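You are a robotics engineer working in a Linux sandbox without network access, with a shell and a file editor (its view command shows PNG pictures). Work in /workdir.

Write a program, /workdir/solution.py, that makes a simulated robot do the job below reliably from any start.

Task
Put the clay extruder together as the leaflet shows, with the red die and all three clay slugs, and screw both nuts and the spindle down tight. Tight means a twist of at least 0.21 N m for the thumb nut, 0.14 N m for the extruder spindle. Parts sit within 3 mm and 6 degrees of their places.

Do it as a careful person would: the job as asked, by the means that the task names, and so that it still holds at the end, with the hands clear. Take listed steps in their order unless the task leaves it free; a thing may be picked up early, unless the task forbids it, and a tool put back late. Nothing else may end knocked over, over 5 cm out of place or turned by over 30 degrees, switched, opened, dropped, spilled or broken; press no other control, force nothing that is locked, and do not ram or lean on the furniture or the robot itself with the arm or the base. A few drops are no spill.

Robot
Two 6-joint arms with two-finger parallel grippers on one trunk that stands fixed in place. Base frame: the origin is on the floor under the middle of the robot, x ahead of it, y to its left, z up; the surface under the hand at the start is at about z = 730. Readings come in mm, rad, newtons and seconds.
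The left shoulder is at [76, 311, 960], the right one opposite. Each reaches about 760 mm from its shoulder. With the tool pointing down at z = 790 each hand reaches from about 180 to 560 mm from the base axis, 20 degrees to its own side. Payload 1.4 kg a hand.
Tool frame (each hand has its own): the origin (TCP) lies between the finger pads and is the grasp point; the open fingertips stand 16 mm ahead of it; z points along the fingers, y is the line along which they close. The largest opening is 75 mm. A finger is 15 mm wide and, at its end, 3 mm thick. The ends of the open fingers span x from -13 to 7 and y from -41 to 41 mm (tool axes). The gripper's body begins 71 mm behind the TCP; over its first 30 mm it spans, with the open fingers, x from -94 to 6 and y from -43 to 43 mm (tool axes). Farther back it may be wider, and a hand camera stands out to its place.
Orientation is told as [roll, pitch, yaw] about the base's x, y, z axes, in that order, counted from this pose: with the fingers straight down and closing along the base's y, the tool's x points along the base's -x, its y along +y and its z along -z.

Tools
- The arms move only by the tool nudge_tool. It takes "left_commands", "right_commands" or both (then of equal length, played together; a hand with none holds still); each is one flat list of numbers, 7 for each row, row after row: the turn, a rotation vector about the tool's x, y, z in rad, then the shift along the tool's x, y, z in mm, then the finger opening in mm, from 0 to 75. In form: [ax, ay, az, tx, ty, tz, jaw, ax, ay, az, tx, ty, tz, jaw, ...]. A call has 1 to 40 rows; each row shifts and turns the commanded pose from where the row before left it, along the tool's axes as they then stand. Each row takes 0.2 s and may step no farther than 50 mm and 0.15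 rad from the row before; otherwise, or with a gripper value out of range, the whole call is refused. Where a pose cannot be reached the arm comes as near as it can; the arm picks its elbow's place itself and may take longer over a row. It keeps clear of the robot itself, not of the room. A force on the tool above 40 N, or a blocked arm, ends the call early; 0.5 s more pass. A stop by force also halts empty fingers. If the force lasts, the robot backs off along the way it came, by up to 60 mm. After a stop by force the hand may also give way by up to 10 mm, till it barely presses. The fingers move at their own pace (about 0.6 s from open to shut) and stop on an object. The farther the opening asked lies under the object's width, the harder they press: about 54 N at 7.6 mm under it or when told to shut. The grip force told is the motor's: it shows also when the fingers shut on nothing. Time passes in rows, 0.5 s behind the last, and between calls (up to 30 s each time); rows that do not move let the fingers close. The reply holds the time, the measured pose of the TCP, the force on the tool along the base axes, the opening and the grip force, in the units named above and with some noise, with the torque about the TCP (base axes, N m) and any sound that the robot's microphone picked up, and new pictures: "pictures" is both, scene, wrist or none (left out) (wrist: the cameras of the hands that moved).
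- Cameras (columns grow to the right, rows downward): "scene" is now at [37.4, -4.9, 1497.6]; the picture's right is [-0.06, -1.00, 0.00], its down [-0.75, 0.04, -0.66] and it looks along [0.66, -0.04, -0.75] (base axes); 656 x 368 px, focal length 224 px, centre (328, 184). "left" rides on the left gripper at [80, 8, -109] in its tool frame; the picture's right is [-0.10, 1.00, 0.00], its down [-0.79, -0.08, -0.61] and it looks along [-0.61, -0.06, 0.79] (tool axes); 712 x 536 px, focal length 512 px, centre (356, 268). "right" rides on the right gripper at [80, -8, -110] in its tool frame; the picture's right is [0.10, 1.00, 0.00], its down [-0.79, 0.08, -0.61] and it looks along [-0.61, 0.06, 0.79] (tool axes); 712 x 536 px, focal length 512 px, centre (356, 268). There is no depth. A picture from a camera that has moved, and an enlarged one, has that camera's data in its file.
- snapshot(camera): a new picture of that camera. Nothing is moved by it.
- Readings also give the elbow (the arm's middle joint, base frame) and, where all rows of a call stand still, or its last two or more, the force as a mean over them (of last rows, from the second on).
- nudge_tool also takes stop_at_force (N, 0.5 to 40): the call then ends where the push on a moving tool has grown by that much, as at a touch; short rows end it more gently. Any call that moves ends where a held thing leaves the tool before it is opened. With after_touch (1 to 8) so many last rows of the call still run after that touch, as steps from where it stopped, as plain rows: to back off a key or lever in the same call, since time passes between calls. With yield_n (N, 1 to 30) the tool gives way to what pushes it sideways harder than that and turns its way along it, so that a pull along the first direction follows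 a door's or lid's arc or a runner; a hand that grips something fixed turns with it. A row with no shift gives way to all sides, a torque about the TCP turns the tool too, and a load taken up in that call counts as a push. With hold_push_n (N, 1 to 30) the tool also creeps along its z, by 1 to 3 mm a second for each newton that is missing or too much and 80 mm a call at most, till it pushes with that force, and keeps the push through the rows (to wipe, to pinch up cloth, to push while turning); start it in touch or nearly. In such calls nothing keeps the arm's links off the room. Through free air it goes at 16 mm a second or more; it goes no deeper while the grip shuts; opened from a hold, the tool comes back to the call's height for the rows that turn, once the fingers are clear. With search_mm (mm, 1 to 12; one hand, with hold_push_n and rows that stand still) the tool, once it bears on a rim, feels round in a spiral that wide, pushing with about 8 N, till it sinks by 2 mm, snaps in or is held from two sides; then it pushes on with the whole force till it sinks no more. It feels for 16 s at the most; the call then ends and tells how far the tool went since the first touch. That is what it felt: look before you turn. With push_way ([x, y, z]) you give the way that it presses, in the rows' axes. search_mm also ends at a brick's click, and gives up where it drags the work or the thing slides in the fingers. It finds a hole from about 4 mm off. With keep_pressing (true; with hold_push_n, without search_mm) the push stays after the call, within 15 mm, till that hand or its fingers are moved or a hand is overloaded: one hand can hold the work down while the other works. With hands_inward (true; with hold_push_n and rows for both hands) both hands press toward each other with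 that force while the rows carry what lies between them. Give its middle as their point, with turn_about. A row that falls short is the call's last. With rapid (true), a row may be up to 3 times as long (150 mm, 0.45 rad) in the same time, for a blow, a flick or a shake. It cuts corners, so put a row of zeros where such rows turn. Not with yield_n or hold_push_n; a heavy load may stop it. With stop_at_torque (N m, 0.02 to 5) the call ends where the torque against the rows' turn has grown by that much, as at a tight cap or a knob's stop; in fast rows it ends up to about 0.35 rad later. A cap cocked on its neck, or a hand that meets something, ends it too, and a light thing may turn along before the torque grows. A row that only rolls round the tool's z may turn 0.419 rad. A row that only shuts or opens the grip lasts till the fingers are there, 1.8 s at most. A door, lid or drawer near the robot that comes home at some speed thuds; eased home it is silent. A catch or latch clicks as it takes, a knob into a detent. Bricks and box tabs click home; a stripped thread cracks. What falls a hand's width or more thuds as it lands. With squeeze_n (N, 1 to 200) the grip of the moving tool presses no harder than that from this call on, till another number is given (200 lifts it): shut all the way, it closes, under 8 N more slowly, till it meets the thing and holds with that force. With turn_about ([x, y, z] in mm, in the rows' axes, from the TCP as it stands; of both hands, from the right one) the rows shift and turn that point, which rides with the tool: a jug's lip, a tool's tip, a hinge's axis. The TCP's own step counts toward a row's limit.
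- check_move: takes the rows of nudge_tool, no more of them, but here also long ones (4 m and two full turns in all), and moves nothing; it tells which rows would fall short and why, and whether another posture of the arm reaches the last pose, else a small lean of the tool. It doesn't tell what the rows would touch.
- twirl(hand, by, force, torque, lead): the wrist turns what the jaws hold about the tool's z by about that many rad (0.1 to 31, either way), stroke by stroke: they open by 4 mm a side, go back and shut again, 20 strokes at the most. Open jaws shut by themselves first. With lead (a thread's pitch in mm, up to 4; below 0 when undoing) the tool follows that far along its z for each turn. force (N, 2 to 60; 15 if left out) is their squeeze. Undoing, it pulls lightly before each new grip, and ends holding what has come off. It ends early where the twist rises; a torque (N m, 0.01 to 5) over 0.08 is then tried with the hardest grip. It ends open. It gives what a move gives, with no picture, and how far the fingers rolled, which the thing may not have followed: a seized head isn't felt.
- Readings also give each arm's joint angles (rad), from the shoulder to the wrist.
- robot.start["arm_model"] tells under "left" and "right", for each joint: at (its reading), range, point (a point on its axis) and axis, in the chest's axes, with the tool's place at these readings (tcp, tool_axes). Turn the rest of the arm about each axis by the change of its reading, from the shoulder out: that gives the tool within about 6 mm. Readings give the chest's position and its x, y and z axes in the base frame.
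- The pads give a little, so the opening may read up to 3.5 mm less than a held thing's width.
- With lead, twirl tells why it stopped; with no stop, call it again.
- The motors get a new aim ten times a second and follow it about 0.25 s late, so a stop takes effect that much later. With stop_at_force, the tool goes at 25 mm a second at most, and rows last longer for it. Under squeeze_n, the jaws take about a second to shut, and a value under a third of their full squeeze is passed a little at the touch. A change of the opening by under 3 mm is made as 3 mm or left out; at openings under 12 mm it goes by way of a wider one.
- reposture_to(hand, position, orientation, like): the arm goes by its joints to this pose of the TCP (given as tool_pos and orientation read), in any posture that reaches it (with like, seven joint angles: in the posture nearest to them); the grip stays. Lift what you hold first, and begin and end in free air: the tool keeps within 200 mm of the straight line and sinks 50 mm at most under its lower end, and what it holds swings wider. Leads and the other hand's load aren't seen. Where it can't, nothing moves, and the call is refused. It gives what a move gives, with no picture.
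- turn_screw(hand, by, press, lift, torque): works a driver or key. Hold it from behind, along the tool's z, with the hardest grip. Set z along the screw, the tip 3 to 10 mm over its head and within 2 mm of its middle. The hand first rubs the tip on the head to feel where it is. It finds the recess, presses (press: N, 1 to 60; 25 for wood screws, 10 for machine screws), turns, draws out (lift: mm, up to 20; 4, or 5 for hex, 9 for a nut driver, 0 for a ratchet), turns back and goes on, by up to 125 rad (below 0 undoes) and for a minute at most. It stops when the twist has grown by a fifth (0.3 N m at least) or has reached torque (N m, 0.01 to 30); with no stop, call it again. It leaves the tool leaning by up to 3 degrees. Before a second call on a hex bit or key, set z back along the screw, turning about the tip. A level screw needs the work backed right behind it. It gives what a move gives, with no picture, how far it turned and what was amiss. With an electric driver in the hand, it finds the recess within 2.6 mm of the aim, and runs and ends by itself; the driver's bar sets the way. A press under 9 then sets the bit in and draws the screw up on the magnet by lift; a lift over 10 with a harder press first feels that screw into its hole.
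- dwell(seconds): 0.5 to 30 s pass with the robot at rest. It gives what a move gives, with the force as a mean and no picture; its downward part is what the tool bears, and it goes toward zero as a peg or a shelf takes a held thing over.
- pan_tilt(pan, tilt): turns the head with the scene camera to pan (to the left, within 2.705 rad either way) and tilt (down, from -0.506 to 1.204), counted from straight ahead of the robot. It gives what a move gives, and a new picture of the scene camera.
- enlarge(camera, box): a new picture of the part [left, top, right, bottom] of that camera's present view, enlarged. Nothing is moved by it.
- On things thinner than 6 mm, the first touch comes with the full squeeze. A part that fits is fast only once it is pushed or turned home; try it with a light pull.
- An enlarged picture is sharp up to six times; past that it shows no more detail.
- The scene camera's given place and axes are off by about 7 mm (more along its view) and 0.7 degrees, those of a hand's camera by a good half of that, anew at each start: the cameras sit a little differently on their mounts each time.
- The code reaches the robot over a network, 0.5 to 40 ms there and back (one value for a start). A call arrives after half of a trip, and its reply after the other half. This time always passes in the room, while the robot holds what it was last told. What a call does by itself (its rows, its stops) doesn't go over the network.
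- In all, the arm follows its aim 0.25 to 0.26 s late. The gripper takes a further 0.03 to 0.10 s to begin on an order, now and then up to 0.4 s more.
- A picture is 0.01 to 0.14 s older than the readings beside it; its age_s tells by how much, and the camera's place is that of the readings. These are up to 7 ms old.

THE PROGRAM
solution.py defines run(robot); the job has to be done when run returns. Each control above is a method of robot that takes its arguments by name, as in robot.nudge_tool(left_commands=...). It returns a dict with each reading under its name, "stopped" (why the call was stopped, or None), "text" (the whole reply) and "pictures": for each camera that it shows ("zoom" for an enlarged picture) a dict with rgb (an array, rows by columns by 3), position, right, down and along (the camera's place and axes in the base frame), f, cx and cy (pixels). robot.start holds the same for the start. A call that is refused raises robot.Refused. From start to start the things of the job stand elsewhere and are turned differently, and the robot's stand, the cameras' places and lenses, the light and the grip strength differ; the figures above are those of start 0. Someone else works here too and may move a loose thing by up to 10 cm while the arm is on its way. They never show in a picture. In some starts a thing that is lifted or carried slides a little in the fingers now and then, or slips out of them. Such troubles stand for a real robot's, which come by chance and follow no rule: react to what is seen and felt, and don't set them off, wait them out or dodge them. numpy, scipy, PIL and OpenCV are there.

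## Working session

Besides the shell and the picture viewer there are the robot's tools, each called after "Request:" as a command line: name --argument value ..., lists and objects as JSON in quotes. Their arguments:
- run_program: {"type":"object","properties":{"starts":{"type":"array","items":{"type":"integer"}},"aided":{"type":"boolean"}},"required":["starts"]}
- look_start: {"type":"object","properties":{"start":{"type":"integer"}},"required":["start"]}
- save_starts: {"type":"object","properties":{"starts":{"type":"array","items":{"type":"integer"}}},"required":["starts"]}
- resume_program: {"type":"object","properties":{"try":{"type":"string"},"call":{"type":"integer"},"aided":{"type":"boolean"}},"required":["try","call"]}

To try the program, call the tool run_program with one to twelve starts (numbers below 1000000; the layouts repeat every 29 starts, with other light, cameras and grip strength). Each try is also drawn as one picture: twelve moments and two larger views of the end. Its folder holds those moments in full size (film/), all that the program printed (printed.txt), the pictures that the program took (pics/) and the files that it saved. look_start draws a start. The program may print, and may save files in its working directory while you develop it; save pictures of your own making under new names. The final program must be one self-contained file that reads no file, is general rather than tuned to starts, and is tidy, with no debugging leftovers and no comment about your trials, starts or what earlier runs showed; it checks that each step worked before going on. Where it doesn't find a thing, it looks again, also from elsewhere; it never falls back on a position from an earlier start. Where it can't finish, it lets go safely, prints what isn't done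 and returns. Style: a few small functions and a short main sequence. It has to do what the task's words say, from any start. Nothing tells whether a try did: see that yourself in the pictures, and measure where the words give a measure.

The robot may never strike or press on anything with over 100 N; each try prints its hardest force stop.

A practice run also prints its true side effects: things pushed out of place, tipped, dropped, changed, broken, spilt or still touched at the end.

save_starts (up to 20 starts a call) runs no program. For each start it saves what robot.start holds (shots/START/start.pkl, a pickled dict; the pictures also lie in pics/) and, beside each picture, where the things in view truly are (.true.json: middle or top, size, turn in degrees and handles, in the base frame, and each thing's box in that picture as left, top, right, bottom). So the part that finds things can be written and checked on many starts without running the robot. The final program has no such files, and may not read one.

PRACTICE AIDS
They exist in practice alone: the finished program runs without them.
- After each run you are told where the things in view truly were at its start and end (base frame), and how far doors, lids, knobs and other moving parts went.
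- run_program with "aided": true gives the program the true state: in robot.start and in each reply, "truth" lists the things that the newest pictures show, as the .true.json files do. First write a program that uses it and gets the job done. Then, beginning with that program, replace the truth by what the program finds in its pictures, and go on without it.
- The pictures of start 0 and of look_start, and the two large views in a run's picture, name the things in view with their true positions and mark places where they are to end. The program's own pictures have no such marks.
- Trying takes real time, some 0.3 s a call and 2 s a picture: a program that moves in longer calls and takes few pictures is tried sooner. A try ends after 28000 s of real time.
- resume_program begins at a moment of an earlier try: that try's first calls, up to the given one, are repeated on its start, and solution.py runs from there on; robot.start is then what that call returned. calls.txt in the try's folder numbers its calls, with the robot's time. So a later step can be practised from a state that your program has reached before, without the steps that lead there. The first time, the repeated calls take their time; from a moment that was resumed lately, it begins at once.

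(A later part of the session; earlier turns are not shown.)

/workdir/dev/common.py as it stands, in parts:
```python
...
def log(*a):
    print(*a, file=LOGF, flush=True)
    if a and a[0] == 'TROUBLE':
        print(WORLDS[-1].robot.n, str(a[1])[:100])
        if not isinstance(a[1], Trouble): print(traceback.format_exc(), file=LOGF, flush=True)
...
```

Request:
run_program --starts '[71,82,85,83,88,78,58,67,70,73,77,89]' --aided true

```text
start 71: the program ran to its end; ended at 1623 s after 1155 calls; force stops 0; side effects: none; picture: runs/041_start71/film.png
truly, at the start (base frame, mm): extruder stand middle [565.0, -21.0, 834.0], turned -12.0 degrees; extruder die middle [564.0, 379.0, 737.0], turned 174.0 degrees; extruder barrel middle [485.0, 226.0, 784.0], turned -90.0 degrees; clay slug middle [467.0, 133.0, 753.0], turned 70.0 degrees; clay slug middle [669.0, 99.0, 741.0], turned 48.0 degrees; clay slug middle [624.0, 177.0, 753.0], turned 134.0 degrees; extruder piston middle [396.0, -130.0, 748.0], turned 22.0 degrees; extruder yoke middle [618.0, -217.0, 752.0], turned 76.0 degrees; thumb nut middle [420.0, 51.0, 751.0], turned -100.0 degrees; thumb nut middle [517.0, -194.0, 751.0], turned -13.0 degrees; extruder spindle middle [472.0, -374.0, 745.0], turned -173.0 degrees; extruder die middle [444.0, 308.0, 749.0], turned -90.0 degrees; extruder board middle [520.0, 15.0, 753.0], turned -90.0 degrees; extruder die middle [596.0, 308.0, 749.0], turned -90.0 degrees
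truly, at the end (base frame, mm): extruder stand middle [562.0, -23.0, 834.0], turned -16.0 degrees; extruder barrel middle [563.0, -22.0, 841.0], turned -88.0 degrees; extruder piston middle [564.0, -23.0, 886.0], turned 92.0 degrees; extruder yoke middle [563.0, -22.0, 912.0], turned -16.0 degrees; thumb nut middle [508.0, -7.0, 925.0], turned -146.0 degrees; thumb nut middle [616.0, -38.0, 925.0], turned -42.0 degrees; extruder spindle middle [563.0, -22.0, 949.0], turned -176.0 degrees; extruder die middle [445.0, 309.0, 749.0], turned -90.0 degrees; extruder die middle [597.0, 309.0, 749.0], turned -90.0 degrees
The extruder is put together and screwed tight.
barrel[1, 1, 99]/0 piston[2, 1, 144]/0 yoke[1, 1, 170]/0 nut[-56, 0, 183]/0 nut[56, 0, 183]/0 spindle[1, 1, 207]/0

start 82: the program ran to its end; ended at 1631 s after 1141 calls; force stops 0; side effects: none; picture: runs/041_start82/film.png
truly, at the start (base frame, mm): extruder stand middle [586.0, 20.0, 834.0], turned 125.0 degrees; extruder die middle [506.0, 399.0, 737.0], turned -107.0 degrees; extruder barrel middle [496.0, 241.0, 784.0], turned 175.0 degrees; clay slug middle [425.0, 187.0, 753.0], turned 65.0 degrees; clay slug middle [535.0, 145.0, 753.0], turned -90.0 degrees; clay slug middle [583.0, 201.0, 753.0], turned -103.0 degrees; extruder piston middle [400.0, -134.0, 749.0], turned -165.0 degrees; extruder yoke middle [591.0, -222.0, 752.0], turned 58.0 degrees; thumb nut middle [458.0, -46.0, 751.0], turned -174.0 degrees; thumb nut middle [398.0, -222.0, 742.0], turned 58.0 degrees; extruder spindle middle [429.0, -331.0, 750.0], turned 11.0 degrees; extruder die middle [444.0, 308.0, 749.0], turned -90.0 degrees; extruder board middle [520.0, 15.0, 753.0], turned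 -90.0 degrees; extruder die middle [596.0, 308.0, 749.0], turned -90.0 degrees
truly, at the end (base frame, mm): extruder stand middle [586.0, 21.0, 834.0], turned 125.0 degrees; extruder barrel middle [586.0, 21.0, 841.0], turned 151.0 degrees; extruder piston middle [586.0, 21.0, 886.0], turned -93.0 degrees; extruder yoke middle [586.0, 20.0, 912.0], turned -54.0 degrees; thumb nut middle [554.0, 67.0, 925.0], turned 168.0 degrees; thumb nut middle [618.0, -25.0, 925.0], turned 88.0 degrees; extruder spindle middle [586.0, 20.0, 949.0], turned 25.0 degrees; extruder die middle [444.0, 308.0, 749.0], turned -90.0 degrees; extruder die middle [596.0, 308.0, 749.0], turned -90.0 degrees
The extruder is put together and screwed tight.
barrel[0, 0, 99]/0 piston[0, 0, 144]/0 yoke[-1, 1, 170]/0 nut[56, 0, 183]/0 nut[-56, 0, 183]/0 spindle[-1, 1, 207]/0

start 85: the program ran to its end; ended at 1648 s after 1218 calls; force stops 0; side effects: none; picture: runs/041_start85/film.png
truly, at the start (base frame, mm): extruder stand middle [538.0, -100.0, 833.0], turned 178.0 degrees; extruder die middle [504.0, 348.0, 737.0], turned 97.0 degrees; extruder barrel middle [469.0, 278.0, 784.0], turned -2.0 degrees; clay slug middle [402.0, 84.0, 753.0], turned 145.0 degrees; clay slug middle [485.0, 95.0, 753.0], turned -90.0 degrees; clay slug middle [579.0, 100.0, 753.0], turned 146.0 degrees; extruder piston middle [384.0, -211.0, 753.0], turned -31.0 degrees; extruder yoke middle [561.0, -267.0, 752.0], turned -113.0 degrees; thumb nut middle [482.0, -193.0, 751.0], turned -23.0 degrees; thumb nut middle [385.0, -122.0, 751.0], turned -170.0 degrees; extruder spindle middle [417.0, -291.0, 757.0], turned 20.0 degrees; extruder board middle [470.0, -35.0, 753.0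], turned -90.0 degrees; extruder die middle [394.0, 258.0, 749.0], turned -90.0 degrees; extruder die middle [546.0, 258.0, 749.0], turned -90.0 degrees
truly, at the end (base frame, mm): extruder stand middle [534.0, -105.0, 833.0], turned 169.0 degrees; extruder barrel middle [535.0, -105.0, 840.0], turned -125.0 degrees; clay slug middle [534.0, -105.0, 819.0], turned -138.0 degrees; clay slug middle [536.0, -106.0, 863.0], turned 96.0 degrees; extruder piston middle [536.0, -105.0, 885.0], turned -16.0 degrees; extruder yoke middle [537.0, -105.0, 911.0], turned 170.0 degrees; thumb nut middle [481.0, -95.0, 925.0], turned -49.0 degrees; thumb nut middle [591.0, -115.0, 923.0], turned 138.0 degrees; extruder spindle middle [538.0, -105.0, 948.0], turned -71.0 degrees; extruder die middle [394.0, 258.0, 749.0], turned -90.0 degrees; extruder die middle [546.0, 258.0, 749.0], turned -90.0 degrees
1136 the stand isn't where it was
The extruder is put together and screwed tight.
barrel[-1, 0, 99]/1 slug[0, 0, 78]/1 slug[-2, 1, 122]/1 piston[-2, 0, 144]/1 yoke[-3, -1, 170]/1 nut[54, 0, 184]/1 nut[-58, -1, 182]/1 spindle[-4, -1, 207]/1

start 83: the program ran to its end; ended at 1675 s after 1196 calls; force stops 0; side effects: none; picture: runs/041_start83/film.png
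truly, at the start (base frame, mm): extruder stand middle [538.0, 2.0, 834.0], turned -26.0 degrees; extruder die middle [468.0, 356.0, 745.0], turned -51.0 degrees; extruder barrel middle [373.0, 222.0, 784.0], turned 13.0 degrees; clay slug middle [607.0, 178.0, 741.0], turned 138.0 degrees; clay slug middle [504.0, 158.0, 753.0], turned 30.0 degrees; clay slug middle [520.0, 220.0, 753.0], turned -90.0 degrees; extruder piston middle [405.0, -51.0, 753.0], turned 82.0 degrees; extruder yoke middle [579.0, -207.0, 752.0], turned -28.0 degrees; thumb nut middle [371.0, -184.0, 751.0], turned 79.0 degrees; thumb nut middle [348.0, -67.0, 742.0], turned -93.0 degrees; extruder spindle middle [571.0, -377.0, 745.0], turned 139.0 degrees; extruder die middle [394.0, 308.0, 749.0], turned -90.0 degrees; extruder board middle [470.0, 15.0, 753.0], turned -90.0 degrees; extruder die middle [546.0, 308.0, 749.0], turned -90.0 degrees
truly, at the end (base frame, mm): extruder stand middle [534.0, -1.0, 834.0], turned -30.0 degrees; extruder barrel middle [533.0, -2.0, 841.0], turned -10.0 degrees; extruder piston middle [533.0, -1.0, 886.0], turned 71.0 degrees; extruder yoke middle [534.0, -2.0, 912.0], turned -30.0 degrees; thumb nut middle [582.0, -30.0, 925.0], turned 76.0 degrees; thumb nut middle [486.0, 27.0, 925.0], turned 39.0 degrees; extruder spindle middle [534.0, -2.0, 949.0], turned -150.0 degrees; extruder die middle [394.0, 308.0, 749.0], turned -90.0 degrees; extruder die middle [546.0, 308.0, 749.0], turned -90.0 degrees
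109 the barrel isn't where it was
737 the right arm was stopped: out of reach
The extruder is put together and screwed tight.
barrel[0, -1, 99]/0 piston[-1, 0, 144]/0 yoke[0, -1, 170]/0 nut[56, -1, 183]/0 nut[-56, 0, 183]/0 spindle[0, -1, 207]/0

start 88: the program ran to its end; ended at 1644 s after 1144 calls; force stops 0; side effects: none; picture: runs/041_start88/film.png
truly, at the start (base frame, mm): extruder stand middle [566.0, 74.0, 834.0], turned -35.0 degrees; extruder die middle [543.0, 448.0, 737.0], turned -25.0 degrees; extruder barrel middle [445.0, 279.0, 784.0], turned -142.0 degrees; clay slug middle [455.0, 197.0, 753.0], turned -90.0 degrees; clay slug middle [535.0, 195.0, 753.0], turned -90.0 degrees; clay slug middle [528.0, 269.0, 753.0], turned -108.0 degrees; extruder piston middle [397.0, -98.0, 748.0], turned 32.0 degrees; extruder yoke middle [523.0, -107.0, 752.0], turned 152.0 degrees; thumb nut middle [399.0, 2.0, 744.0], turned 96.0 degrees; thumb nut middle [421.0, 116.0, 751.0], turned 148.0 degrees; extruder spindle middle [481.0, -284.0, 750.0], turned 153.0 degrees; extruder die middle [444.0, 358.0, 749.0], turned -90.0 degrees; extruder die middle [596.0, 358.0, 749.0], turned -90.0 degrees
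truly, at the end (base frame, mm): extruder stand middle [563.0, 73.0, 834.0], turned -38.0 degrees; extruder barrel middle [562.0, 72.0, 841.0], turned -165.0 degrees; extruder piston middle [562.0, 71.0, 886.0], turned 83.0 degrees; extruder yoke middle [562.0, 72.0, 912.0], turned 142.0 degrees; thumb nut middle [607.0, 38.0, 925.0], turned -51.0 degrees; thumb nut middle [519.0, 107.0, 925.0], turned 112.0 degrees; extruder spindle middle [562.0, 72.0, 949.0], turned 171.0 degrees; extruder die middle [444.0, 358.0, 749.0], turned -90.0 degrees; extruder die middle [596.0, 358.0, 749.0], turned -90.0 degrees
The extruder is put together and screwed tight.
barrel[0, -1, 99]/0 piston[0, -2, 144]/0 yoke[0, -1, 170]/0 nut[56, 0, 183]/0 nut[-56, 0, 183]/0 spindle[0, -1, 207]/0

start 78: the program ran to its end; ended at 1478 s after 1035 calls; force stops 0; side effects: none; picture: runs/041_start78/film.png
truly, at the start (base frame, mm): extruder stand middle [438.0, -15.0, 834.0], turned -7.0 degrees; extruder die middle [448.0, 342.0, 737.0], turned -13.0 degrees; extruder barrel middle [385.0, 176.0, 784.0], turned -90.0 degrees; clay slug middle [355.0, 97.0, 753.0], turned -90.0 degrees; clay slug middle [554.0, 125.0, 741.0], turned -68.0 degrees; clay slug middle [466.0, 100.0, 753.0], turned -94.0 degrees; extruder piston middle [297.0, -233.0, 748.0], turned 121.0 degrees; extruder yoke middle [450.0, -182.0, 752.0], turned -127.0 degrees; thumb nut middle [347.0, -152.0, 751.0], turned -79.0 degrees; thumb nut middle [542.0, -182.0, 742.0], turned 68.0 degrees; extruder spindle middle [432.0, -365.0, 751.0], turned -127.0 degrees; extruder die middle [344.0, 258.0, 749.0], turned -90.0 degrees; extruder board middle [420.0, -35.0, 753.0], turned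 -90.0 degrees; extruder die middle [496.0, 258.0, 749.0], turned -90.0 degrees; leaflet middle [703.0, -150.0, 863.0], turned -97.0 degrees
truly, at the end (base frame, mm): extruder stand middle [438.0, -15.0, 834.0], turned -7.0 degrees; extruder barrel middle [439.0, -14.0, 841.0], turned -86.0 degrees; clay slug middle [439.0, -15.0, 842.0], turned -91.0 degrees; clay slug middle [439.0, -14.0, 820.0], turned -93.0 degrees; extruder piston middle [439.0, -14.0, 886.0], turned 33.0 degrees; extruder yoke middle [439.0, -14.0, 912.0], turned 173.0 degrees; thumb nut middle [383.0, -8.0, 925.0], turned -124.0 degrees; extruder spindle middle [439.0, -14.0, 949.0], turned -145.0 degrees; extruder die middle [344.0, 258.0, 749.0], turned -90.0 degrees; extruder die middle [496.0, 258.0, 749.0], turned -90.0 degrees
The extruder is put together and screwed tight.
barrel[1, 1, 99]/0 slug[1, 0, 100]/0 slug[1, 1, 78]/0 piston[1, 1, 144]/0 yoke[1, 1, 170]/0 nut[-55, 0, 183]/0 nut[56, 1, 183]/0 spindle[1, 1, 207]/0

start 58: the program ran to its end; ended at 1558 s after 1071 calls; force stops 0; side effects: none; picture: runs/041_start58/film.png
truly, at the start (base frame, mm): extruder stand middle [470.0, 65.0, 834.0], turned -90.0 degrees; extruder die middle [495.0, 441.0, 737.0], turned -55.0 degrees; extruder barrel middle [414.0, 272.0, 784.0], turned -76.0 degrees; clay slug middle [437.0, 181.0, 753.0], turned 84.0 degrees; clay slug middle [559.0, 174.0, 753.0], turned -71.0 degrees; clay slug middle [487.0, 249.0, 753.0], turned -36.0 degrees; extruder piston middle [346.0, -147.0, 748.0], turned -51.0 degrees; extruder yoke middle [561.0, -13.0, 752.0], turned 90.0 degrees; thumb nut middle [439.0, -51.0, 751.0], turned -133.0 degrees; thumb nut middle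 [473.0, -139.0, 751.0], turned -46.0 degrees; extruder spindle middle [402.0, -273.0, 750.0], turned 97.0 degrees; extruder die middle [394.0, 358.0, 749.0], turned -90.0 degrees; extruder board middle [470.0, 65.0, 753.0], turned -90.0 degrees; extruder die middle [546.0, 358.0, 749.0], turned -90.0 degrees
truly, at the end (base frame, mm): extruder stand middle [472.0, 66.0, 834.0], turned -90.0 degrees; extruder barrel middle [472.0, 65.0, 841.0], turned -26.0 degrees; extruder piston middle [472.0, 65.0, 886.0], turned 21.0 degrees; extruder yoke middle [472.0, 66.0, 912.0], turned 89.0 degrees; thumb nut middle [472.0, 122.0, 925.0], turned -152.0 degrees; thumb nut middle [471.0, 10.0, 925.0], turned -76.0 degrees; extruder spindle middle [472.0, 66.0, 949.0], turned -161.0 degrees; extruder die middle [395.0, 358.0, 749.0], turned -90.0 degrees; extruder die middle [547.0, 358.0, 749.0], turned -90.0 degrees
313 the piston isn't where it was
The extruder is put together and screwed tight.
barrel[1, 0, 99]/0 piston[1, 0, 144]/0 yoke[0, 0, 170]/0 nut[-56, 0, 183]/0 nut[56, -1, 183]/0 spindle[0, 0, 207]/0

start 67: the program ran to its end; ended at 1673 s after 1165 calls; force stops 0; side effects: none; picture: runs/041_start67/film.png
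truly, at the start (base frame, mm): extruder stand middle [517.0, 12.0, 834.0], turned -94.0 degrees; extruder die middle [484.0, 378.0, 737.0], turned 27.0 degrees; extruder barrel middle [495.0, 224.0, 784.0], turned -94.0 degrees; clay slug middle [486.0, 148.0, 753.0], turned -25.0 degrees; clay slug middle [568.0, 182.0, 753.0], turned -160.0 degrees; clay slug middle [637.0, 181.0, 753.0], turned 42.0 degrees; extruder piston middle [635.0, -40.0, 749.0], turned -63.0 degrees; extruder yoke middle [631.0, -190.0, 745.0], turned 87.0 degrees; thumb nut middle [438.0, 95.0, 751.0], turned -93.0 degrees; thumb nut middle [412.0, -101.0, 751.0], turned -16.0 degrees; extruder spindle middle [509.0, -275.0, 757.0], turned -55.0 degrees; extruder board middle [517.0, 12.0, 753.0], turned -94.0 degrees; extruder die middle [459.0, 309.0, 749.0], turned -94.0 degrees
truly, at the end (base frame, mm): extruder stand middle [513.0, 13.0, 834.0], turned -100.0 degrees; extruder barrel middle [513.0, 12.0, 841.0], turned -72.0 degrees; extruder piston middle [513.0, 12.0, 886.0], turned -67.0 degrees; extruder yoke middle [513.0, 13.0, 912.0], turned 80.0 degrees; thumb nut middle [522.0, 68.0, 925.0], turned -134.0 degrees; thumb nut middle [503.0, -43.0, 925.0], turned 91.0 degrees; extruder spindle middle [513.0, 13.0, 949.0], turned -99.0 degrees; extruder die middle [460.0, 309.0, 749.0], turned -94.0 degrees; extruder die middle [611.0, 299.0, 749.0], turned -94.0 degrees
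494 the fingers didn't close on the nut
The extruder is put together and screwed tight.
barrel[1, 0, 99]/0 piston[1, 0, 144]/0 yoke[0, 0, 170]/0 nut[-56, -1, 183]/0 nut[57, 0, 183]/0 spindle[0, 0, 207]/0

start 70: the program ran to its end; ended at 1518 s after 1050 calls; force stops 0; side effects: none; picture: runs/041_start70/film.png
truly, at the start (base frame, mm): extruder stand middle [520.0, -35.0, 834.0], turned -90.0 degrees; extruder die middle [526.0, 339.0, 737.0], turned -83.0 degrees; extruder barrel middle [434.0, 184.0, 784.0], turned -20.0 degrees; clay slug middle [592.0, 100.0, 753.0], turned 122.0 degrees; clay slug middle [675.0, 155.0, 741.0], turned -51.0 degrees; clay slug middle [570.0, 170.0, 753.0], turned -90.0 degrees; extruder piston middle [419.0, 92.0, 753.0], turned 119.0 degrees; extruder yoke middle [531.0, -174.0, 752.0], turned 8.0 degrees; thumb nut middle [418.0, -13.0, 751.0], turned -1.0 degrees; thumb nut middle [615.0, -99.0, 751.0], turned -59.0 degrees; extruder spindle middle [587.0, -385.0, 751.0], turned -45.0 degrees; extruder board middle [520.0, -35.0, 753.0], turned -90.0 degrees; extruder die middle [444.0, 258.0, 749.0], turned -90.0 degrees
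truly, at the end (base frame, mm): extruder stand middle [520.0, -35.0, 834.0], turned -90.0 degrees; extruder barrel middle [521.0, -35.0, 841.0], turned -68.0 degrees; extruder piston middle [522.0, -35.0, 886.0], turned 112.0 degrees; extruder yoke middle [521.0, -34.0, 912.0], turned 90.0 degrees; thumb nut middle [521.0, 21.0, 925.0], turned -37.0 degrees; thumb nut middle [520.0, -91.0, 925.0], turned -125.0 degrees; extruder spindle middle [521.0, -34.0, 949.0], turned -71.0 degrees; extruder die middle [444.0, 258.0, 749.0], turned -90.0 degrees; extruder die middle [596.0, 258.0, 749.0], turned -90.0 degrees
The extruder is put together and screwed tight.
barrel[0, 1, 99]/0 piston[0, 2, 144]/0 yoke[-1, 1, 170]/0 nut[-56, 1, 183]/0 nut[56, 0, 183]/0 spindle[-1, 1, 207]/0

start 73: the program ran to its end; ended at 1463 s after 1020 calls; force stops 0; side effects: none; picture: runs/041_start73/film.png
truly, at the start (base frame, mm): extruder stand middle [420.0, 115.0, 834.0], turned -90.0 degrees; extruder die middle [420.0, 408.0, 749.0], turned -90.0 degrees; extruder barrel middle [410.0, 486.0, 772.0], turned -81.0 degrees; clay slug middle [359.0, 309.0, 753.0], turned 9.0 degrees; clay slug middle [551.0, 297.0, 741.0], turned -98.0 degrees; clay slug middle [467.0, 273.0, 753.0], turned 174.0 degrees; extruder piston middle [313.0, -41.0, 753.0], turned 126.0 degrees; extruder yoke middle [505.0, -116.0, 752.0], turned 171.0 degrees; thumb nut middle [516.0, 160.0, 751.0], turned -12.0 degrees; thumb nut middle [297.0, 101.0, 742.0], turned -179.0 degrees; extruder spindle middle [340.0, -288.0, 745.0], turned 172.0 degrees; extruder die middle [344.0, 408.0, 749.0], turned -90.0 degrees; extruder board middle [420.0, 115.0, 753.0], turned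 -90.0 degrees; extruder die middle [496.0, 408.0, 749.0], turned -90.0 degrees
truly, at the end (base frame, mm): extruder stand middle [420.0, 115.0, 834.0], turned -90.0 degrees; extruder barrel middle [421.0, 115.0, 841.0], turned -152.0 degrees; extruder piston middle [421.0, 115.0, 886.0], turned 152.0 degrees; extruder yoke middle [421.0, 116.0, 912.0], turned -90.0 degrees; thumb nut middle [420.0, 59.0, 925.0], turned -51.0 degrees; thumb nut middle [420.0, 171.0, 925.0], turned -171.0 degrees; extruder spindle middle [421.0, 116.0, 949.0], turned -90.0 degrees; extruder die middle [344.0, 408.0, 749.0], turned -90.0 degrees; extruder die middle [496.0, 408.0, 749.0], turned -90.0 degrees; blue t-shirt middle [628.0, -475.0, 762.0], its own corners (two of the hem, then the upper outer ends) [[549.0, -480.0, 731.0], [621.0, -472.0, 731.0], [677.0, -574.0, 731.0], [573.0, -399.0, 731.0]], the middle of its top edge [712.0, -498.0, 735.0], 20% lying open; extruder board middle [420.0, 115.0, 753.0], turned -90.0 degrees
The extruder is put together and screwed tight.
die[0, 1, 60]/0 barrel[0, 1, 99]/0 slug[0, 1, 100]/0 slug[-1, 2, 122]/0 slug[-1, 0, 78]/0 piston[0, 1, 144]/0 yoke[-1, 1, 170]/0 nut[56, 0, 183]/0 nut[-56, 0, 183]/0 spindle[-1, 1, 207]/0

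start 77: the program ran to its end; ended at 1548 s after 1030 calls; force stops 0; side effects: none; picture: runs/041_start77/film.png
truly, at the start (base frame, mm): extruder stand middle [420.0, -35.0, 834.0], turned -90.0 degrees; extruder die middle [420.0, 258.0, 749.0], turned -90.0 degrees; extruder barrel middle [445.0, 340.0, 772.0], turned -64.0 degrees; clay slug middle [479.0, 185.0, 753.0], turned 150.0 degrees; clay slug middle [580.0, 113.0, 741.0], turned 5.0 degrees; clay slug middle [539.0, 52.0, 749.0], turned 36.0 degrees; extruder piston middle [301.0, -32.0, 750.0], turned -157.0 degrees; extruder yoke middle [524.0, -281.0, 752.0], turned -31.0 degrees; thumb nut middle [542.0, -146.0, 742.0], turned 95.0 degrees; thumb nut middle [325.0, -261.0, 751.0], turned -150.0 degrees; extruder spindle middle [353.0, -404.0, 750.0], turned 119.0 degrees; extruder die middle [344.0, 258.0, 749.0], turned -90.0 degrees; extruder board middle [420.0, -35.0, 753.0], turned -90.0 degrees; extruder die middle [496.0, 258.0, 749.0], turned -90.0 degrees
truly, at the end (base frame, mm): extruder stand middle [420.0, -35.0, 834.0], turned -91.0 degrees; extruder barrel middle [422.0, -35.0, 841.0], turned -34.0 degrees; extruder piston middle [422.0, -36.0, 886.0], turned 15.0 degrees; extruder yoke middle [421.0, -35.0, 912.0], turned 89.0 degrees; thumb nut middle [420.0, -91.0, 925.0], turned 86.0 degrees; thumb nut middle [421.0, 21.0, 925.0], turned -127.0 degrees; extruder spindle middle [421.0, -35.0, 949.0], turned -131.0 degrees; extruder die middle [345.0, 258.0, 749.0], turned -90.0 degrees; extruder die middle [497.0, 258.0, 749.0], turned -90.0 degrees
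The extruder is put together and screwed tight.
barrel[0, 2, 99]/0 piston[1, 2, 144]/0 yoke[0, 1, 170]/0 nut[56, 1, 183]/0 nut[-56, 0, 183]/0 spindle[0, 1, 207]/0

start 89: the program ran to its end; ended at 1549 s after 973 calls; force stops 0; side effects: none; picture: runs/041_start89/film.png
truly, at the start (base frame, mm): extruder stand middle [520.0, -35.0, 834.0], turned -90.0 degrees; extruder die middle [477.0, 348.0, 737.0], turned -23.0 degrees; extruder barrel middle [565.0, 181.0, 784.0], turned 109.0 degrees; clay slug middle [430.0, 48.0, 753.0], turned -28.0 degrees; clay slug middle [451.0, 149.0, 753.0], turned -111.0 degrees; clay slug middle [643.0, 152.0, 748.0], turned -139.0 degrees; extruder piston middle [400.0, -227.0, 749.0], turned 80.0 degrees; extruder yoke middle [618.0, -233.0, 752.0], turned 9.0 degrees; thumb nut middle [429.0, -70.0, 751.0], turned 113.0 degrees; thumb nut middle [641.0, -25.0, 744.0], turned 118.0 degrees; extruder spindle middle [561.0, -382.0, 751.0], turned -73.0 degrees; extruder die middle [444.0, 258.0, 749.0], turned -90.0 degrees; extruder board middle [520.0, -35.0, 753.0], turned -90.0 degrees
truly, at the end (base frame, mm): extruder stand middle [517.0, -38.0, 834.0], turned -95.0 degrees; extruder barrel middle [518.0, -39.0, 841.0], turned 137.0 degrees; extruder piston middle [518.0, -39.0, 886.0], turned 120.0 degrees; extruder yoke middle [518.0, -38.0, 912.0], turned 85.0 degrees; thumb nut middle [513.0, -94.0, 925.0], turned 54.0 degrees; thumb nut middle [522.0, 18.0, 925.0], turned 60.0 degrees; extruder spindle middle [518.0, -38.0, 949.0], turned -175.0 degrees; extruder die middle [445.0, 258.0, 749.0], turned -90.0 degrees; extruder die middle [597.0, 257.0, 749.0], turned -90.0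 degrees
The extruder is put together and screwed tight.
barrel[1, 1, 99]/0 piston[1, 1, 144]/0 yoke[0, 1, 170]/0 nut[56, 1, 183]/0 nut[-56, 0, 183]/0 spindle[0, 1, 207]/0
```

```bash
cd /workdir; cat > /tmp/tight.py <<'E'
import glob,re,sys
w=lambda a:(a+180)%360-180
for d in sorted(glob.glob('runs/041_start*')):
    L=open(d+'/log.txt').read().split('\n'); print(d[-7:])
    lastk=None;seq=[];ref=None
    def yaw(l):
        m=re.search(r'YAW (\S+) (\S+)',l)
        try: return float(m.group(1))-float(m.group(2)),float(m.group(2))
        except: return float('nan'),float('nan')
    o='';u=[];first=False;ref=None
    for l in L:
        if l.startswith('ARC'): o=l.split()[1][0]+f' p{float(l.split()[2]):.0f}';u=[];first=False;ref=None
        if 'STROKE' in l and 'False' in l and not first: first=True
        m=re.search(r'knob.*yaw (-?[\d.]+) tilt \d+ stand \(\[[^\]]*\], (-?[\d.]+)',l)
        if m and first and ref is None: ref=float(m.group(1))-float(m.group(2));s0=float(m.group(2))
        if 'STOPPED' in l: y,s=yaw(l);o+=f' stop {w(ref-y):.0f}/{w(s0-s):.0f}'
        if 'NIP' in l:
            y,s=yaw(l);mm=re.search(r'\[(.*?)\] (\S+)',l);o+=f' NIP {w(ref-y):.0f}/{w(s0-s):.0f} M{mm.group(1).split()[2]} lag{float(mm.group(2)):.1f}'
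        if l.startswith('  U '):
            p=l.split()
            if p[2]=='open': y,s=yaw(l);o=p[1][:3]+' '+o+f' END {w(ref-y):.0f}'
            elif p[2].startswith('free'): u.append(f'{float(p[5])*100:.0f}')
            elif p[1]!='trouble':
                y,s=yaw(l);u.append(('\n        '+p[2]+' ' if p[3]=='0' else '')+f'{w(ref-y):.0f}'+(f'/{w(s0-s):.0f}' if abs(w(s0-s))>1 else '')+f':{float(p[5])*100:.0f}')
            else: u.append(l)
        if 'TESTED' in l: print('  ',o,' free',' '.join(u))
E
python /tmp/tight.py; grep -il "crack\|strip" runs/041_*/log.txt
```

```text
start58
   nut l p40 stop 10/0 NIP 16/0 M0.51 lag2.1 END 16  free 1 -2 -3 -3 
        undo 15:-30 13:-24 10:-19 7:-13 3:-10 0:-7 -2:-5 
        redo -1:7 1:6 4:13 7:11 10:33 12:33 15:36 17:46 19:41 21:71 22:70
   nut r p60 stop 11/0 NIP 16/0 M0.21 lag1.4 stop 15/0 NIP 26/0 M0.37 lag1.3 END 26  free 2 -2 4 -2 
        undo 26:-39 26:-16 26:-29 26:-15 25:-19 25:-68 24:-10 
        redo 24:36 25:52 25:29 25:32 25:35 25:41 25:41 25:45 26:25 26:33 26:42
   spi l p60 stop 7/0 NIP 8/0 M0.83 lag1.3 END 8  free 6 1 0 2 
        undo 5:-21 2:-18 -1:-22 -4:-15 -7:-17 -10:-15 -13:-8 
        redo -10:6 -7:10 -5:13 -2:13 1:19 4:24 7:23 8:74 8:94
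start67
   nut l p60 stop 12/0 NIP 22/0 M0.37 lag1.6 END 22  free 1 0 -3 2 
        undo 22:-20 22:-20 20:-13 17:-22 14:-23 11:-16 8:-6 
        redo 9:8 12:31 15:24 18:56 19:42 21:15 23:38 24:54 25:39 25:41 25:35
   nut r p70 stop 7/0 NIP 18/0 M0.29 lag1.0 END 18  free 1 0 -2 0 
        undo 18:-22 17:-50 17:-16 17:-17 17:-20 14:-63 12:-17 
        redo 12:18 13:30 13:18 15:28 15:26 15:25 15:22 15:25 15:37 15:62 16:37
   spi l p70 stop -2/0 NIP 2/2 M1.09 lag1.1 END 1  free 3 2 1 1 
        undo -2/2:-19 -5/2:-18 -7/2:-18 -10/2:-16 -14/2:-14 -17/2:-13 -20/2:-11 
        redo -17/2:13 -15/2:16 -12/2:19 -9/2:19 -6/2:27 -3/2:23 0/2:20 1/3:78 1/6:94
start70
   nut l p70 stop 10/0 NIP 17/0 M0.36 lag0.9 END 17  free 4 -2 -3 -4 
        undo 16:-19 13:-9 10:-25 7:-8 4:-13 1:0 -3:0 
        redo 0:10 2:14 5:15 8:23 10:18 12:16 13:59 14:54 15:47 15:31 16:25
   nut r p70 stop 9/0 NIP 20/0 M0.38 lag1.4 END 20  free 0 1 -1 -1 
        undo 19:-10 18:-19 15:-15 12:-16 9:-7 6:-14 3:-10 
        redo 5:9 8:7 11:14 13:14 16:58 18:49 20:25 23:33 23:64 23:65 24:30
   spi r p70 stop 2/0 NIP 6/0 M0.52 lag0.8 END 6  free 0 0 -3 -1 
        undo 3:-23 0:-28 -3:-19 -6:-13 -9:-14 -12:-16 -15:-8 
        redo -13:11 -10:20 -7:18 -4:19 -1:23 2:23 5:26 6:83 6:58
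start71
   nut r p60 stop 9/0 NIP 19/0 M0.4 lag1.9 END 19  free 2 -1 -5 -2 
        undo 17:-32 15:-19 12:-24 9:-12 6:-17 3:-15 0:-13 
        redo 2:17 4:36 7:42 10:28 13:56 16:38 18:44 21:57 23:57 26:63 28:82
   nut r p60 stop 10/0 NIP 22/0 M0.78 lag1.5 END 22  free 3 2 1 -1 
        undo 20:-27 17:-18 14:-38 11:-17 8:-21 5:-23 2:-9 
        redo 4:15 7:24 10:34 13:17 16:60 18:22 21:39 23:42 23:52 25:61 28:62
   spi l p80 stop 1/0 NIP 3/3 M0.92 lag0.8 END 3  free 3 2 1 -1 
        undo 0/3:-22 -3/3:-24 -6/3:-23 -9/3:-23 -12/3:-17 -15/3:-13 -18/3:-12 
        redo -15/3:10 -13/3:12 -10/3:17 -7/3:21 -4/3:16 -1/3:25 2/3:19 3/3:52 3/4:76
start73
   nut l p20 stop 12/0 NIP 19/0 M0.42 lag3.1 END 19  free -1 4 0 3 
        undo 18:-29 17:-46 14:-37 11:-37 8:-32 5:-22 2:-13 
        redo 2:10 4:32 7:31 9:29 11:36 11:37 12:36 14:53 16:36 17:55 18:52
   nut l p20 stop 8/0 NIP 12/0 M0.4 lag2.8 END 12  free 1 1 -1 1 
        undo 11:-29 8:-35 5:-9 2:-23 -1:-18 -4:-16 -7:-14 
        redo -6:10 -3:14 -1:11 2:28 5:20 7:36 9:35 11:33 12:40 13:55 14:49
   spi l p40 stop 7/0 NIP 7/0 M1.04 lag3.8 END 7  free 3 -1 -4 0 
        undo 4:-22 2:-22 -2:-27 -5:-19 -8:-13 -11:-9 -14:-12 
        redo -11:13 -8:9 -6:16 -3:22 -1:21 3:22 6:22 7:67 7:80
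start77
   nut r p30 stop 10/0 NIP 19/0 M0.6 lag3.1 END 19  free 4 2 -3 -1 
        undo 19:-23 18:-30 17:-30 14:-28 11:-38 8:-16 5:-23 
        redo 5:17 8:28 11:42 13:29 15:59 17:41 20:51 21:64 23:58 24:62 24:64
   nut l p30 stop 11/0 NIP 20/0 M0.56 lag3.1 END 20  free 3 3 1 4 
        undo 20:-34 17:-41 15:-34 11:-23 8:-23 5:-32 2:-12 
        redo 3:14 5:24 7:29 10:30 13:35 15:46 17:42 18:50 19:55 19:52 19:54
   spi l p60 stop 6/0 NIP 6/1 M1.04 lag2.0 END 6  free -2 -1 -1 1 
        undo 3:-26 0:-27 -3:-24 -6:-25 -8:-17 -11:-12 -14:-5 
        redo -12:6 -9:17 -7:20 -4:24 -1:18 2:22 4:22 6:56 6:86
start78
   nut r p50 stop 13/0 NIP 22/0 M0.57 lag1.9 END 22  free 1 0 -1 0 
        undo 20:-25 17:-44 15:-43 12:-18 9:-12 6:-8 3:-9 
        redo 3:11 5:10 8:12 10:20 12:24 14:52 16:29 17:36 19:37 19:34 19:30
   nut r p20 stop 10/0 NIP 16/0 M0.52 lag3.5 END 16  free 0 0 1 -1 
        undo 15:-43 13:-36 10:-40 6:-20 3:-14 0:-10 -3:-11 
        redo -3:15 0:28 3:30 5:23 8:29 9:37 11:34 11:38 12:45 13:35 13:38
   spi r p50 stop 4/0 NIP 5/0 M0.36 lag0.6 END 5  free 6 3 -1 1 
        undo 3:-25 0:-25 -3:-10 -6:-19 -9:-18 -12:-14 -15:-13 
        redo -13:18 -10:13 -7:17 -5:20 -2:22 1:22 4:27 6:45 6:53
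start82
   nut l p70 stop 9/0 NIP 18/0 M0.28 lag1.5 END 18  free 1 2 0 0 
        undo 17:-31 17:-15 15:-52 12:-9 9:-34 6:-9 3:-29 
        redo 5:34 7:40 10:12 12:14 15:30 16:57 17:44 18:32 18:44 18:32 19:31
   nut r p70 stop 9/0 NIP 17/0 M0.44 lag1.8 END 17  free 4 1 3 1 
        undo 17:-29 17:-32 14:-33 11:-15 8:-35 5:-33 2:-6 
        redo 4:14 6:38 9:23 12:46 14:34 16:54 17:35 18:39 19:53 19:47 19:45
   spi l p80 stop 7/0 NIP 8/0 M0.52 lag0.9 END 8  free -1 4 -4 -3 
        undo 5:-21 2:-28 -1:-24 -4:-18 -7:-16 -10:-12 -13:-8 
        redo -11:13 -8:14 -5:14 -2:17 1:21 4:28 7:22 8:54 8:67
start83
   nut r p60 stop 13/0 NIP 20/0 M0.31 lag2.4 END 20  free 4 2 0 -2 
        undo 20:-47 20:-37 20:-48 20:-19 19:-20 19:-16 19:-21 
        redo 19:22 19:59 20:44 20:41 20:30 20:13 20:27 20:30 20:40 21:38 21:34
   nut l p70 stop 7/0 NIP 11/0 M0.3 lag0.5 END 11  free 4 0 -2 -1 
        undo 11:-15 9:-9 6:-37 4:-3 0:-6 -2:-4 -6:-5 
        redo -3:9 -1:10 2:11 5:14 8:27 9:18 11:27 12:42 12:16 12:27 13:24
   spi r p70 stop 2/0 NIP 3/1 M0.84 lag1.0 END 3  free 2 2 -1 1 
        undo 1:-19 -2:-24 -5:-25 -8:-18 -11:-17 -14:-19 -17:-12 
        redo -15:12 -12:16 -9:11 -6:19 -3:22 0:19 3:23 3/2:84 4/4:79
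start85
   nut r p40 stop 8/0 NIP 14/0 M0.35 lag2.3 END 15  free -1 -4 0 -2 
        undo 14:-27 11:-28 8:-29 5:-18 2:-7 -1:-19 -4:-16 
        redo -3:5 0:10 3:33 6:25 8:18 10:33 11:28 11:52 12:53 13:44 15:61
   nut r p50 stop 9/0 NIP 21/0 M0.6 lag2.4 END 21  free 0 2 0 -1 
        undo 20:-27 20:-27 20:-38 18:-35 15:-51 11:-26 9:-12 
        redo 9:41 11:20 14:31 16:37 19:61 20:75 22:55 23:52 23:38 23:37 22:55
   spi r p70 stop 2/2 NIP 4/6 M0.94 lag1.5 END 4  free 3 4 0 -2 
        undo 2/6:-26 -2/6:-24 -5/6:-26 -8/6:-17 -11/6:-11 -14/6:-11 -17/6:-10 
        redo -15/6:12 -12/6:15 -9/6:15 -6/6:19 -3/6:22 0/6:29 3/6:21 4/7:58 5/8:70
   spi r p70 stop 3/0 NIP 4/1 M0.96 lag1.6 END 4  free 5 -1 -4 -5 
        undo 1:-22 -2:-26 -5:-22 -8:-17 -11:-18 -14:-15 -17:-12 
        redo -15:6 -11:12 -9:18 -6:19 -3:22 0:25 4:25 4:65 4:44
start88
   nut l p60 stop 10/0 NIP 20/0 M0.7 lag1.5 END 20  free 0 0 -1 -2 
        undo 18:-30 15:-18 12:-35 9:-23 6:-13 3:-1 0:-11 
        redo 2:34 5:10 8:33 10:17 12:42 13:33 15:67 17:39 19:29 21:41 23:53
   nut r p70 stop 7/0 NIP 18/0 M0.37 lag2.1 END 18  free 0 3 -4 -3 
        undo 16:-52 13:-32 10:-32 7:-26 4:-17 1:-16 -2:-24 
        redo 0:14 2:15 5:42 8:24 11:29 13:33 16:41 19:47 22:57 24:70 24:58
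   spi l p70 stop 0/0 NIP 2/1 M0.93 lag1.3 END 2  free 2 2 -3 -5 
        undo -1:-26 -4:-23 -7:-23 -10:-20 -13:-17 -16:-16 -19:-12 
        redo -17:13 -14:14 -11:20 -8:15 -5:18 -2:16 1:20 2/2:65 2/3:90
start89
   nut r p50 stop 8/0 NIP 20/0 M0.38 lag1.9 END 20  free 1 3 0 -3 
        undo 18:-19 15:-20 13:-13 9:-41 6:-25 3:-29 0:-5 
        redo 3:34 5:10 8:18 11:49 13:24 16:37 19:62 21:37 24:41 26:53 26:65
   nut l p70 stop 9/0 NIP 19/0 M0.29 lag1.6 END 19  free 3 2 -4 -2 
        undo 17:-11 14:-11 11:-6 7:-34 4:-4 1:-31 -2:-20 
        redo 1:6 3:12 6:10 9:18 12:22 14:29 17:63 19:37 21:51 21:36 23:74
   spi r p70 stop 2/0 NIP 5/2 M1.17 lag1.4 END 5  free 3 1 -5 -2 
        undo 3/2:-17 0/2:-24 -4/2:-20 -6/2:-22 -9/2:-17 -13/2:-9 -16/2:-8 
        redo -14/2:14 -11/2:14 -8/2:16 -5/2:22 -2/2:26 2/2:23 4/2:20 4/3:82 5/4:92
```

```bash
cd /workdir; grep -n -B14 -A8 "TROUBLE.*out of reach" runs/041_start83/log.txt | cut -c1-420; echo; grep -n -B14 -A3 "TROUBLE" runs/041_start67/log.txt | cut -c1-250; echo; grep -n -B8 -A3 "TROUBLE" runs/041_start85/log.txt | cut -c1-250
```

```text
1515-#733 enlarge scene [0.8s]
1516-#734 enlarge scene [0.7s]
1517-#735 enlarge scene [0.8s]
1518-  follow board 0.89 0.52 [-0.04 -0.08]
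1519-  follow leaflet 0.45 0.19 [-0.   -0.04]
1520-  follow holder 0.93 0.46 [-0.09 -0.07]
1521-  follow green die 1.0 0.64 [ 0.06 -0.1 ]
1522-  follow yellow die 1.0 0.64 [ 0.02 -0.06]
1523-  follow spindle 1.04 0.45 [-0.    0.01]
1524-  follow nut 0.75 0.43 [-0.38 -0.04]
1525-  follow stand 0.55 0.26 [ 0.04 -0.44]
1526-FETCH nut [356.  -68.3 739.4] tilt 0 TRUE d[ 9.  -1.3 -2.6] tilt 20 right 0.59 55.0 pitch 30 roll 0 False
1527-#736 nudge_tool {'right_commands': 1} t=984.2 [262.6, -422.6, 997.1] F[0.2, 0.5, -1.0] M[0.0, 0.04, -0.03] o=41.6 g=0.1 None  [3.1s]
1528-#737 nudge_tool {'right_commands': 17} t=988.0 [312.2, -67.2, 802.3] F[0.1, 0.5, 0.3] M[-0.01, 0.02, 0.0] o=41.6 g=0.0 None right hand out of reach, approached as far as the arm can: row 16 (row 16: the arm would meet the robot's body; short by 7.0 mm and 0.017 rad) [4.8s]
1529:TROUBLE the right arm was stopped: out of reach
1530-#738 nudge_tool {'right_commands': 17} t=992.0 [261.8, -423.8, 999.3] F[-0.7, 2.0, -0.7] M[-0.02, -0.02, -0.05] o=41.6 g=0.0 None  [5.1s]
1531-#739 snapshot scene [1.1s]
1532-#740 enlarge scene [0.9s]
1533-#741 enlarge scene [1.4s]
1534-#742 enlarge scene [1.0s]
1535-#743 enlarge scene [0.8s]
1536-#744 enlarge scene [0.7s]
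1537-#745 enlarge scene [0.8s]

1078-#489 enlarge scene [0.5s]
1079-#490 enlarge scene [0.5s]
1080-  follow board 0.61 0.36 [-0.01  0.  ]
1081-  follow leaflet 0.69 0.25 [ 0.07 -0.19]
1082-  follow holder 0.93 0.5 [ 0.01 -0.  ]
1083-  follow spindle 0.96 0.4 [0.   0.02]
1084-  follow nut 0.75 0.44 [-0.02  0.01]
1085-  follow stand 0.65 0.27 [ 0.01 -0.01]
1086-  seen nut [459.1  97.9 757.7] tilt 24 TRUE d[  7.1 -59.1   6.7] tilt 0 shift [-0.62 -0.42 -2.09] [2.5 4.8] moved []
1087-#491 nudge_tool {'left_commands': 4} t=668.6 [445.7, 113.3, 765.4] F[-0.3, -0.4, 1.1] M[0.03, -0.01, -0.02] o=42.0 g=0.0 None  [2.5s]
1088-#492 nudge_tool {'left_commands': 4} t=669.9 [455.8, 106.4, 760.8] F[-0.3, 0.2, 0.4] M[-0.01, 0.0, -0.02] o=42.0 g=0.0 None  [1.4s]
1089-#493 nudge_tool {'left_commands': 1} t=670.6 [453.7, 105.2, 759.3] F[-0.5, 0.6, 1.5] M[0.0, 0.04, -0.02] o=42.0 g=0.2 None  [0.8s]
1090-  miss [0.   0.68 0.6 ]
1091-#494 nudge_tool {'left_commands': 1, 'squeeze_n': 30} t=672.6 [452.5, 106.3, 758.2] F[1.4, 0.7, 1.0] M[-0.01, 0.04, 0.01] o=0.0 g=9.8 None  [1.9s]
1092:TROUBLE the fingers didn't close on the nut
1093-#495 nudge_tool {'left_commands': 1} t=673.5 [453.6, 106.0, 759.0] F[0.4, -0.5, 1.5] M[0.0, -0.01, 0.0] o=8.0 g=0.1 None  [1.0s]
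1094-#496 nudge_tool {'left_commands': 10, 'stop_at_force': 30} t=676.4 [428.9, 88.5, 784.3] F[-0.3, -0.3, -1.7] M[-0.01, -0.03, 0.0] o=8.0 g=0.1 None  [2.9s]
1095-#497 nudge_tool {'left_commands': 23} t=681.8 [267.1, 420.4, 999.7] F[-0.2, -0.4, -0.7] M[0.01, -0.01, 0.0] o=8.0 g=0.1 None  [4.4s]

2187-#1134 enlarge left [1.3s]
2188-  anchor left 0.42 [-4.88 -2.52  0.2  -0.82  0.96 -0.83] [0.08 0.1  0.36]
2189-  watch 334 0 1.78 81 [ 35.56 205.37 -62.75]
2190-#1135 enlarge left [3.2s]
2191-  anchor left 0.45 [-4.44 -2.13  1.01 -0.93  0.56 -0.87] [0.08 0.09 0.34]
2192-  watch 335 0 1.78 81 [ 35.56 205.37 -62.75]
2193-#1136 enlarge left [3.4s]
2194-  anchor left 0.45 [-4.29 -2.23  1.2  -0.94  0.61 -0.93] [0.08 0.1  0.35]
2195:TROUBLE the stand isn't where it was
2196-#1137 nudge_tool {'left_commands': 22} t=1566.0 [267.8, 422.8, 998.3] F[1.6, 0.2, -0.4] M[0.01, 0.01, 0.02] o=75.0 g=0.0 None  [7.2s]
2197-#1138 nudge_tool {'right_commands': 20} t=1570.6 [271.9, -427.6, 999.5] F[0.7, -0.8, 0.5] M[0.04, -0.04, 0.01] o=57.4 g=0.2 None  [6.0s]
2198-#1139 snapshot scene [1.2s]
```

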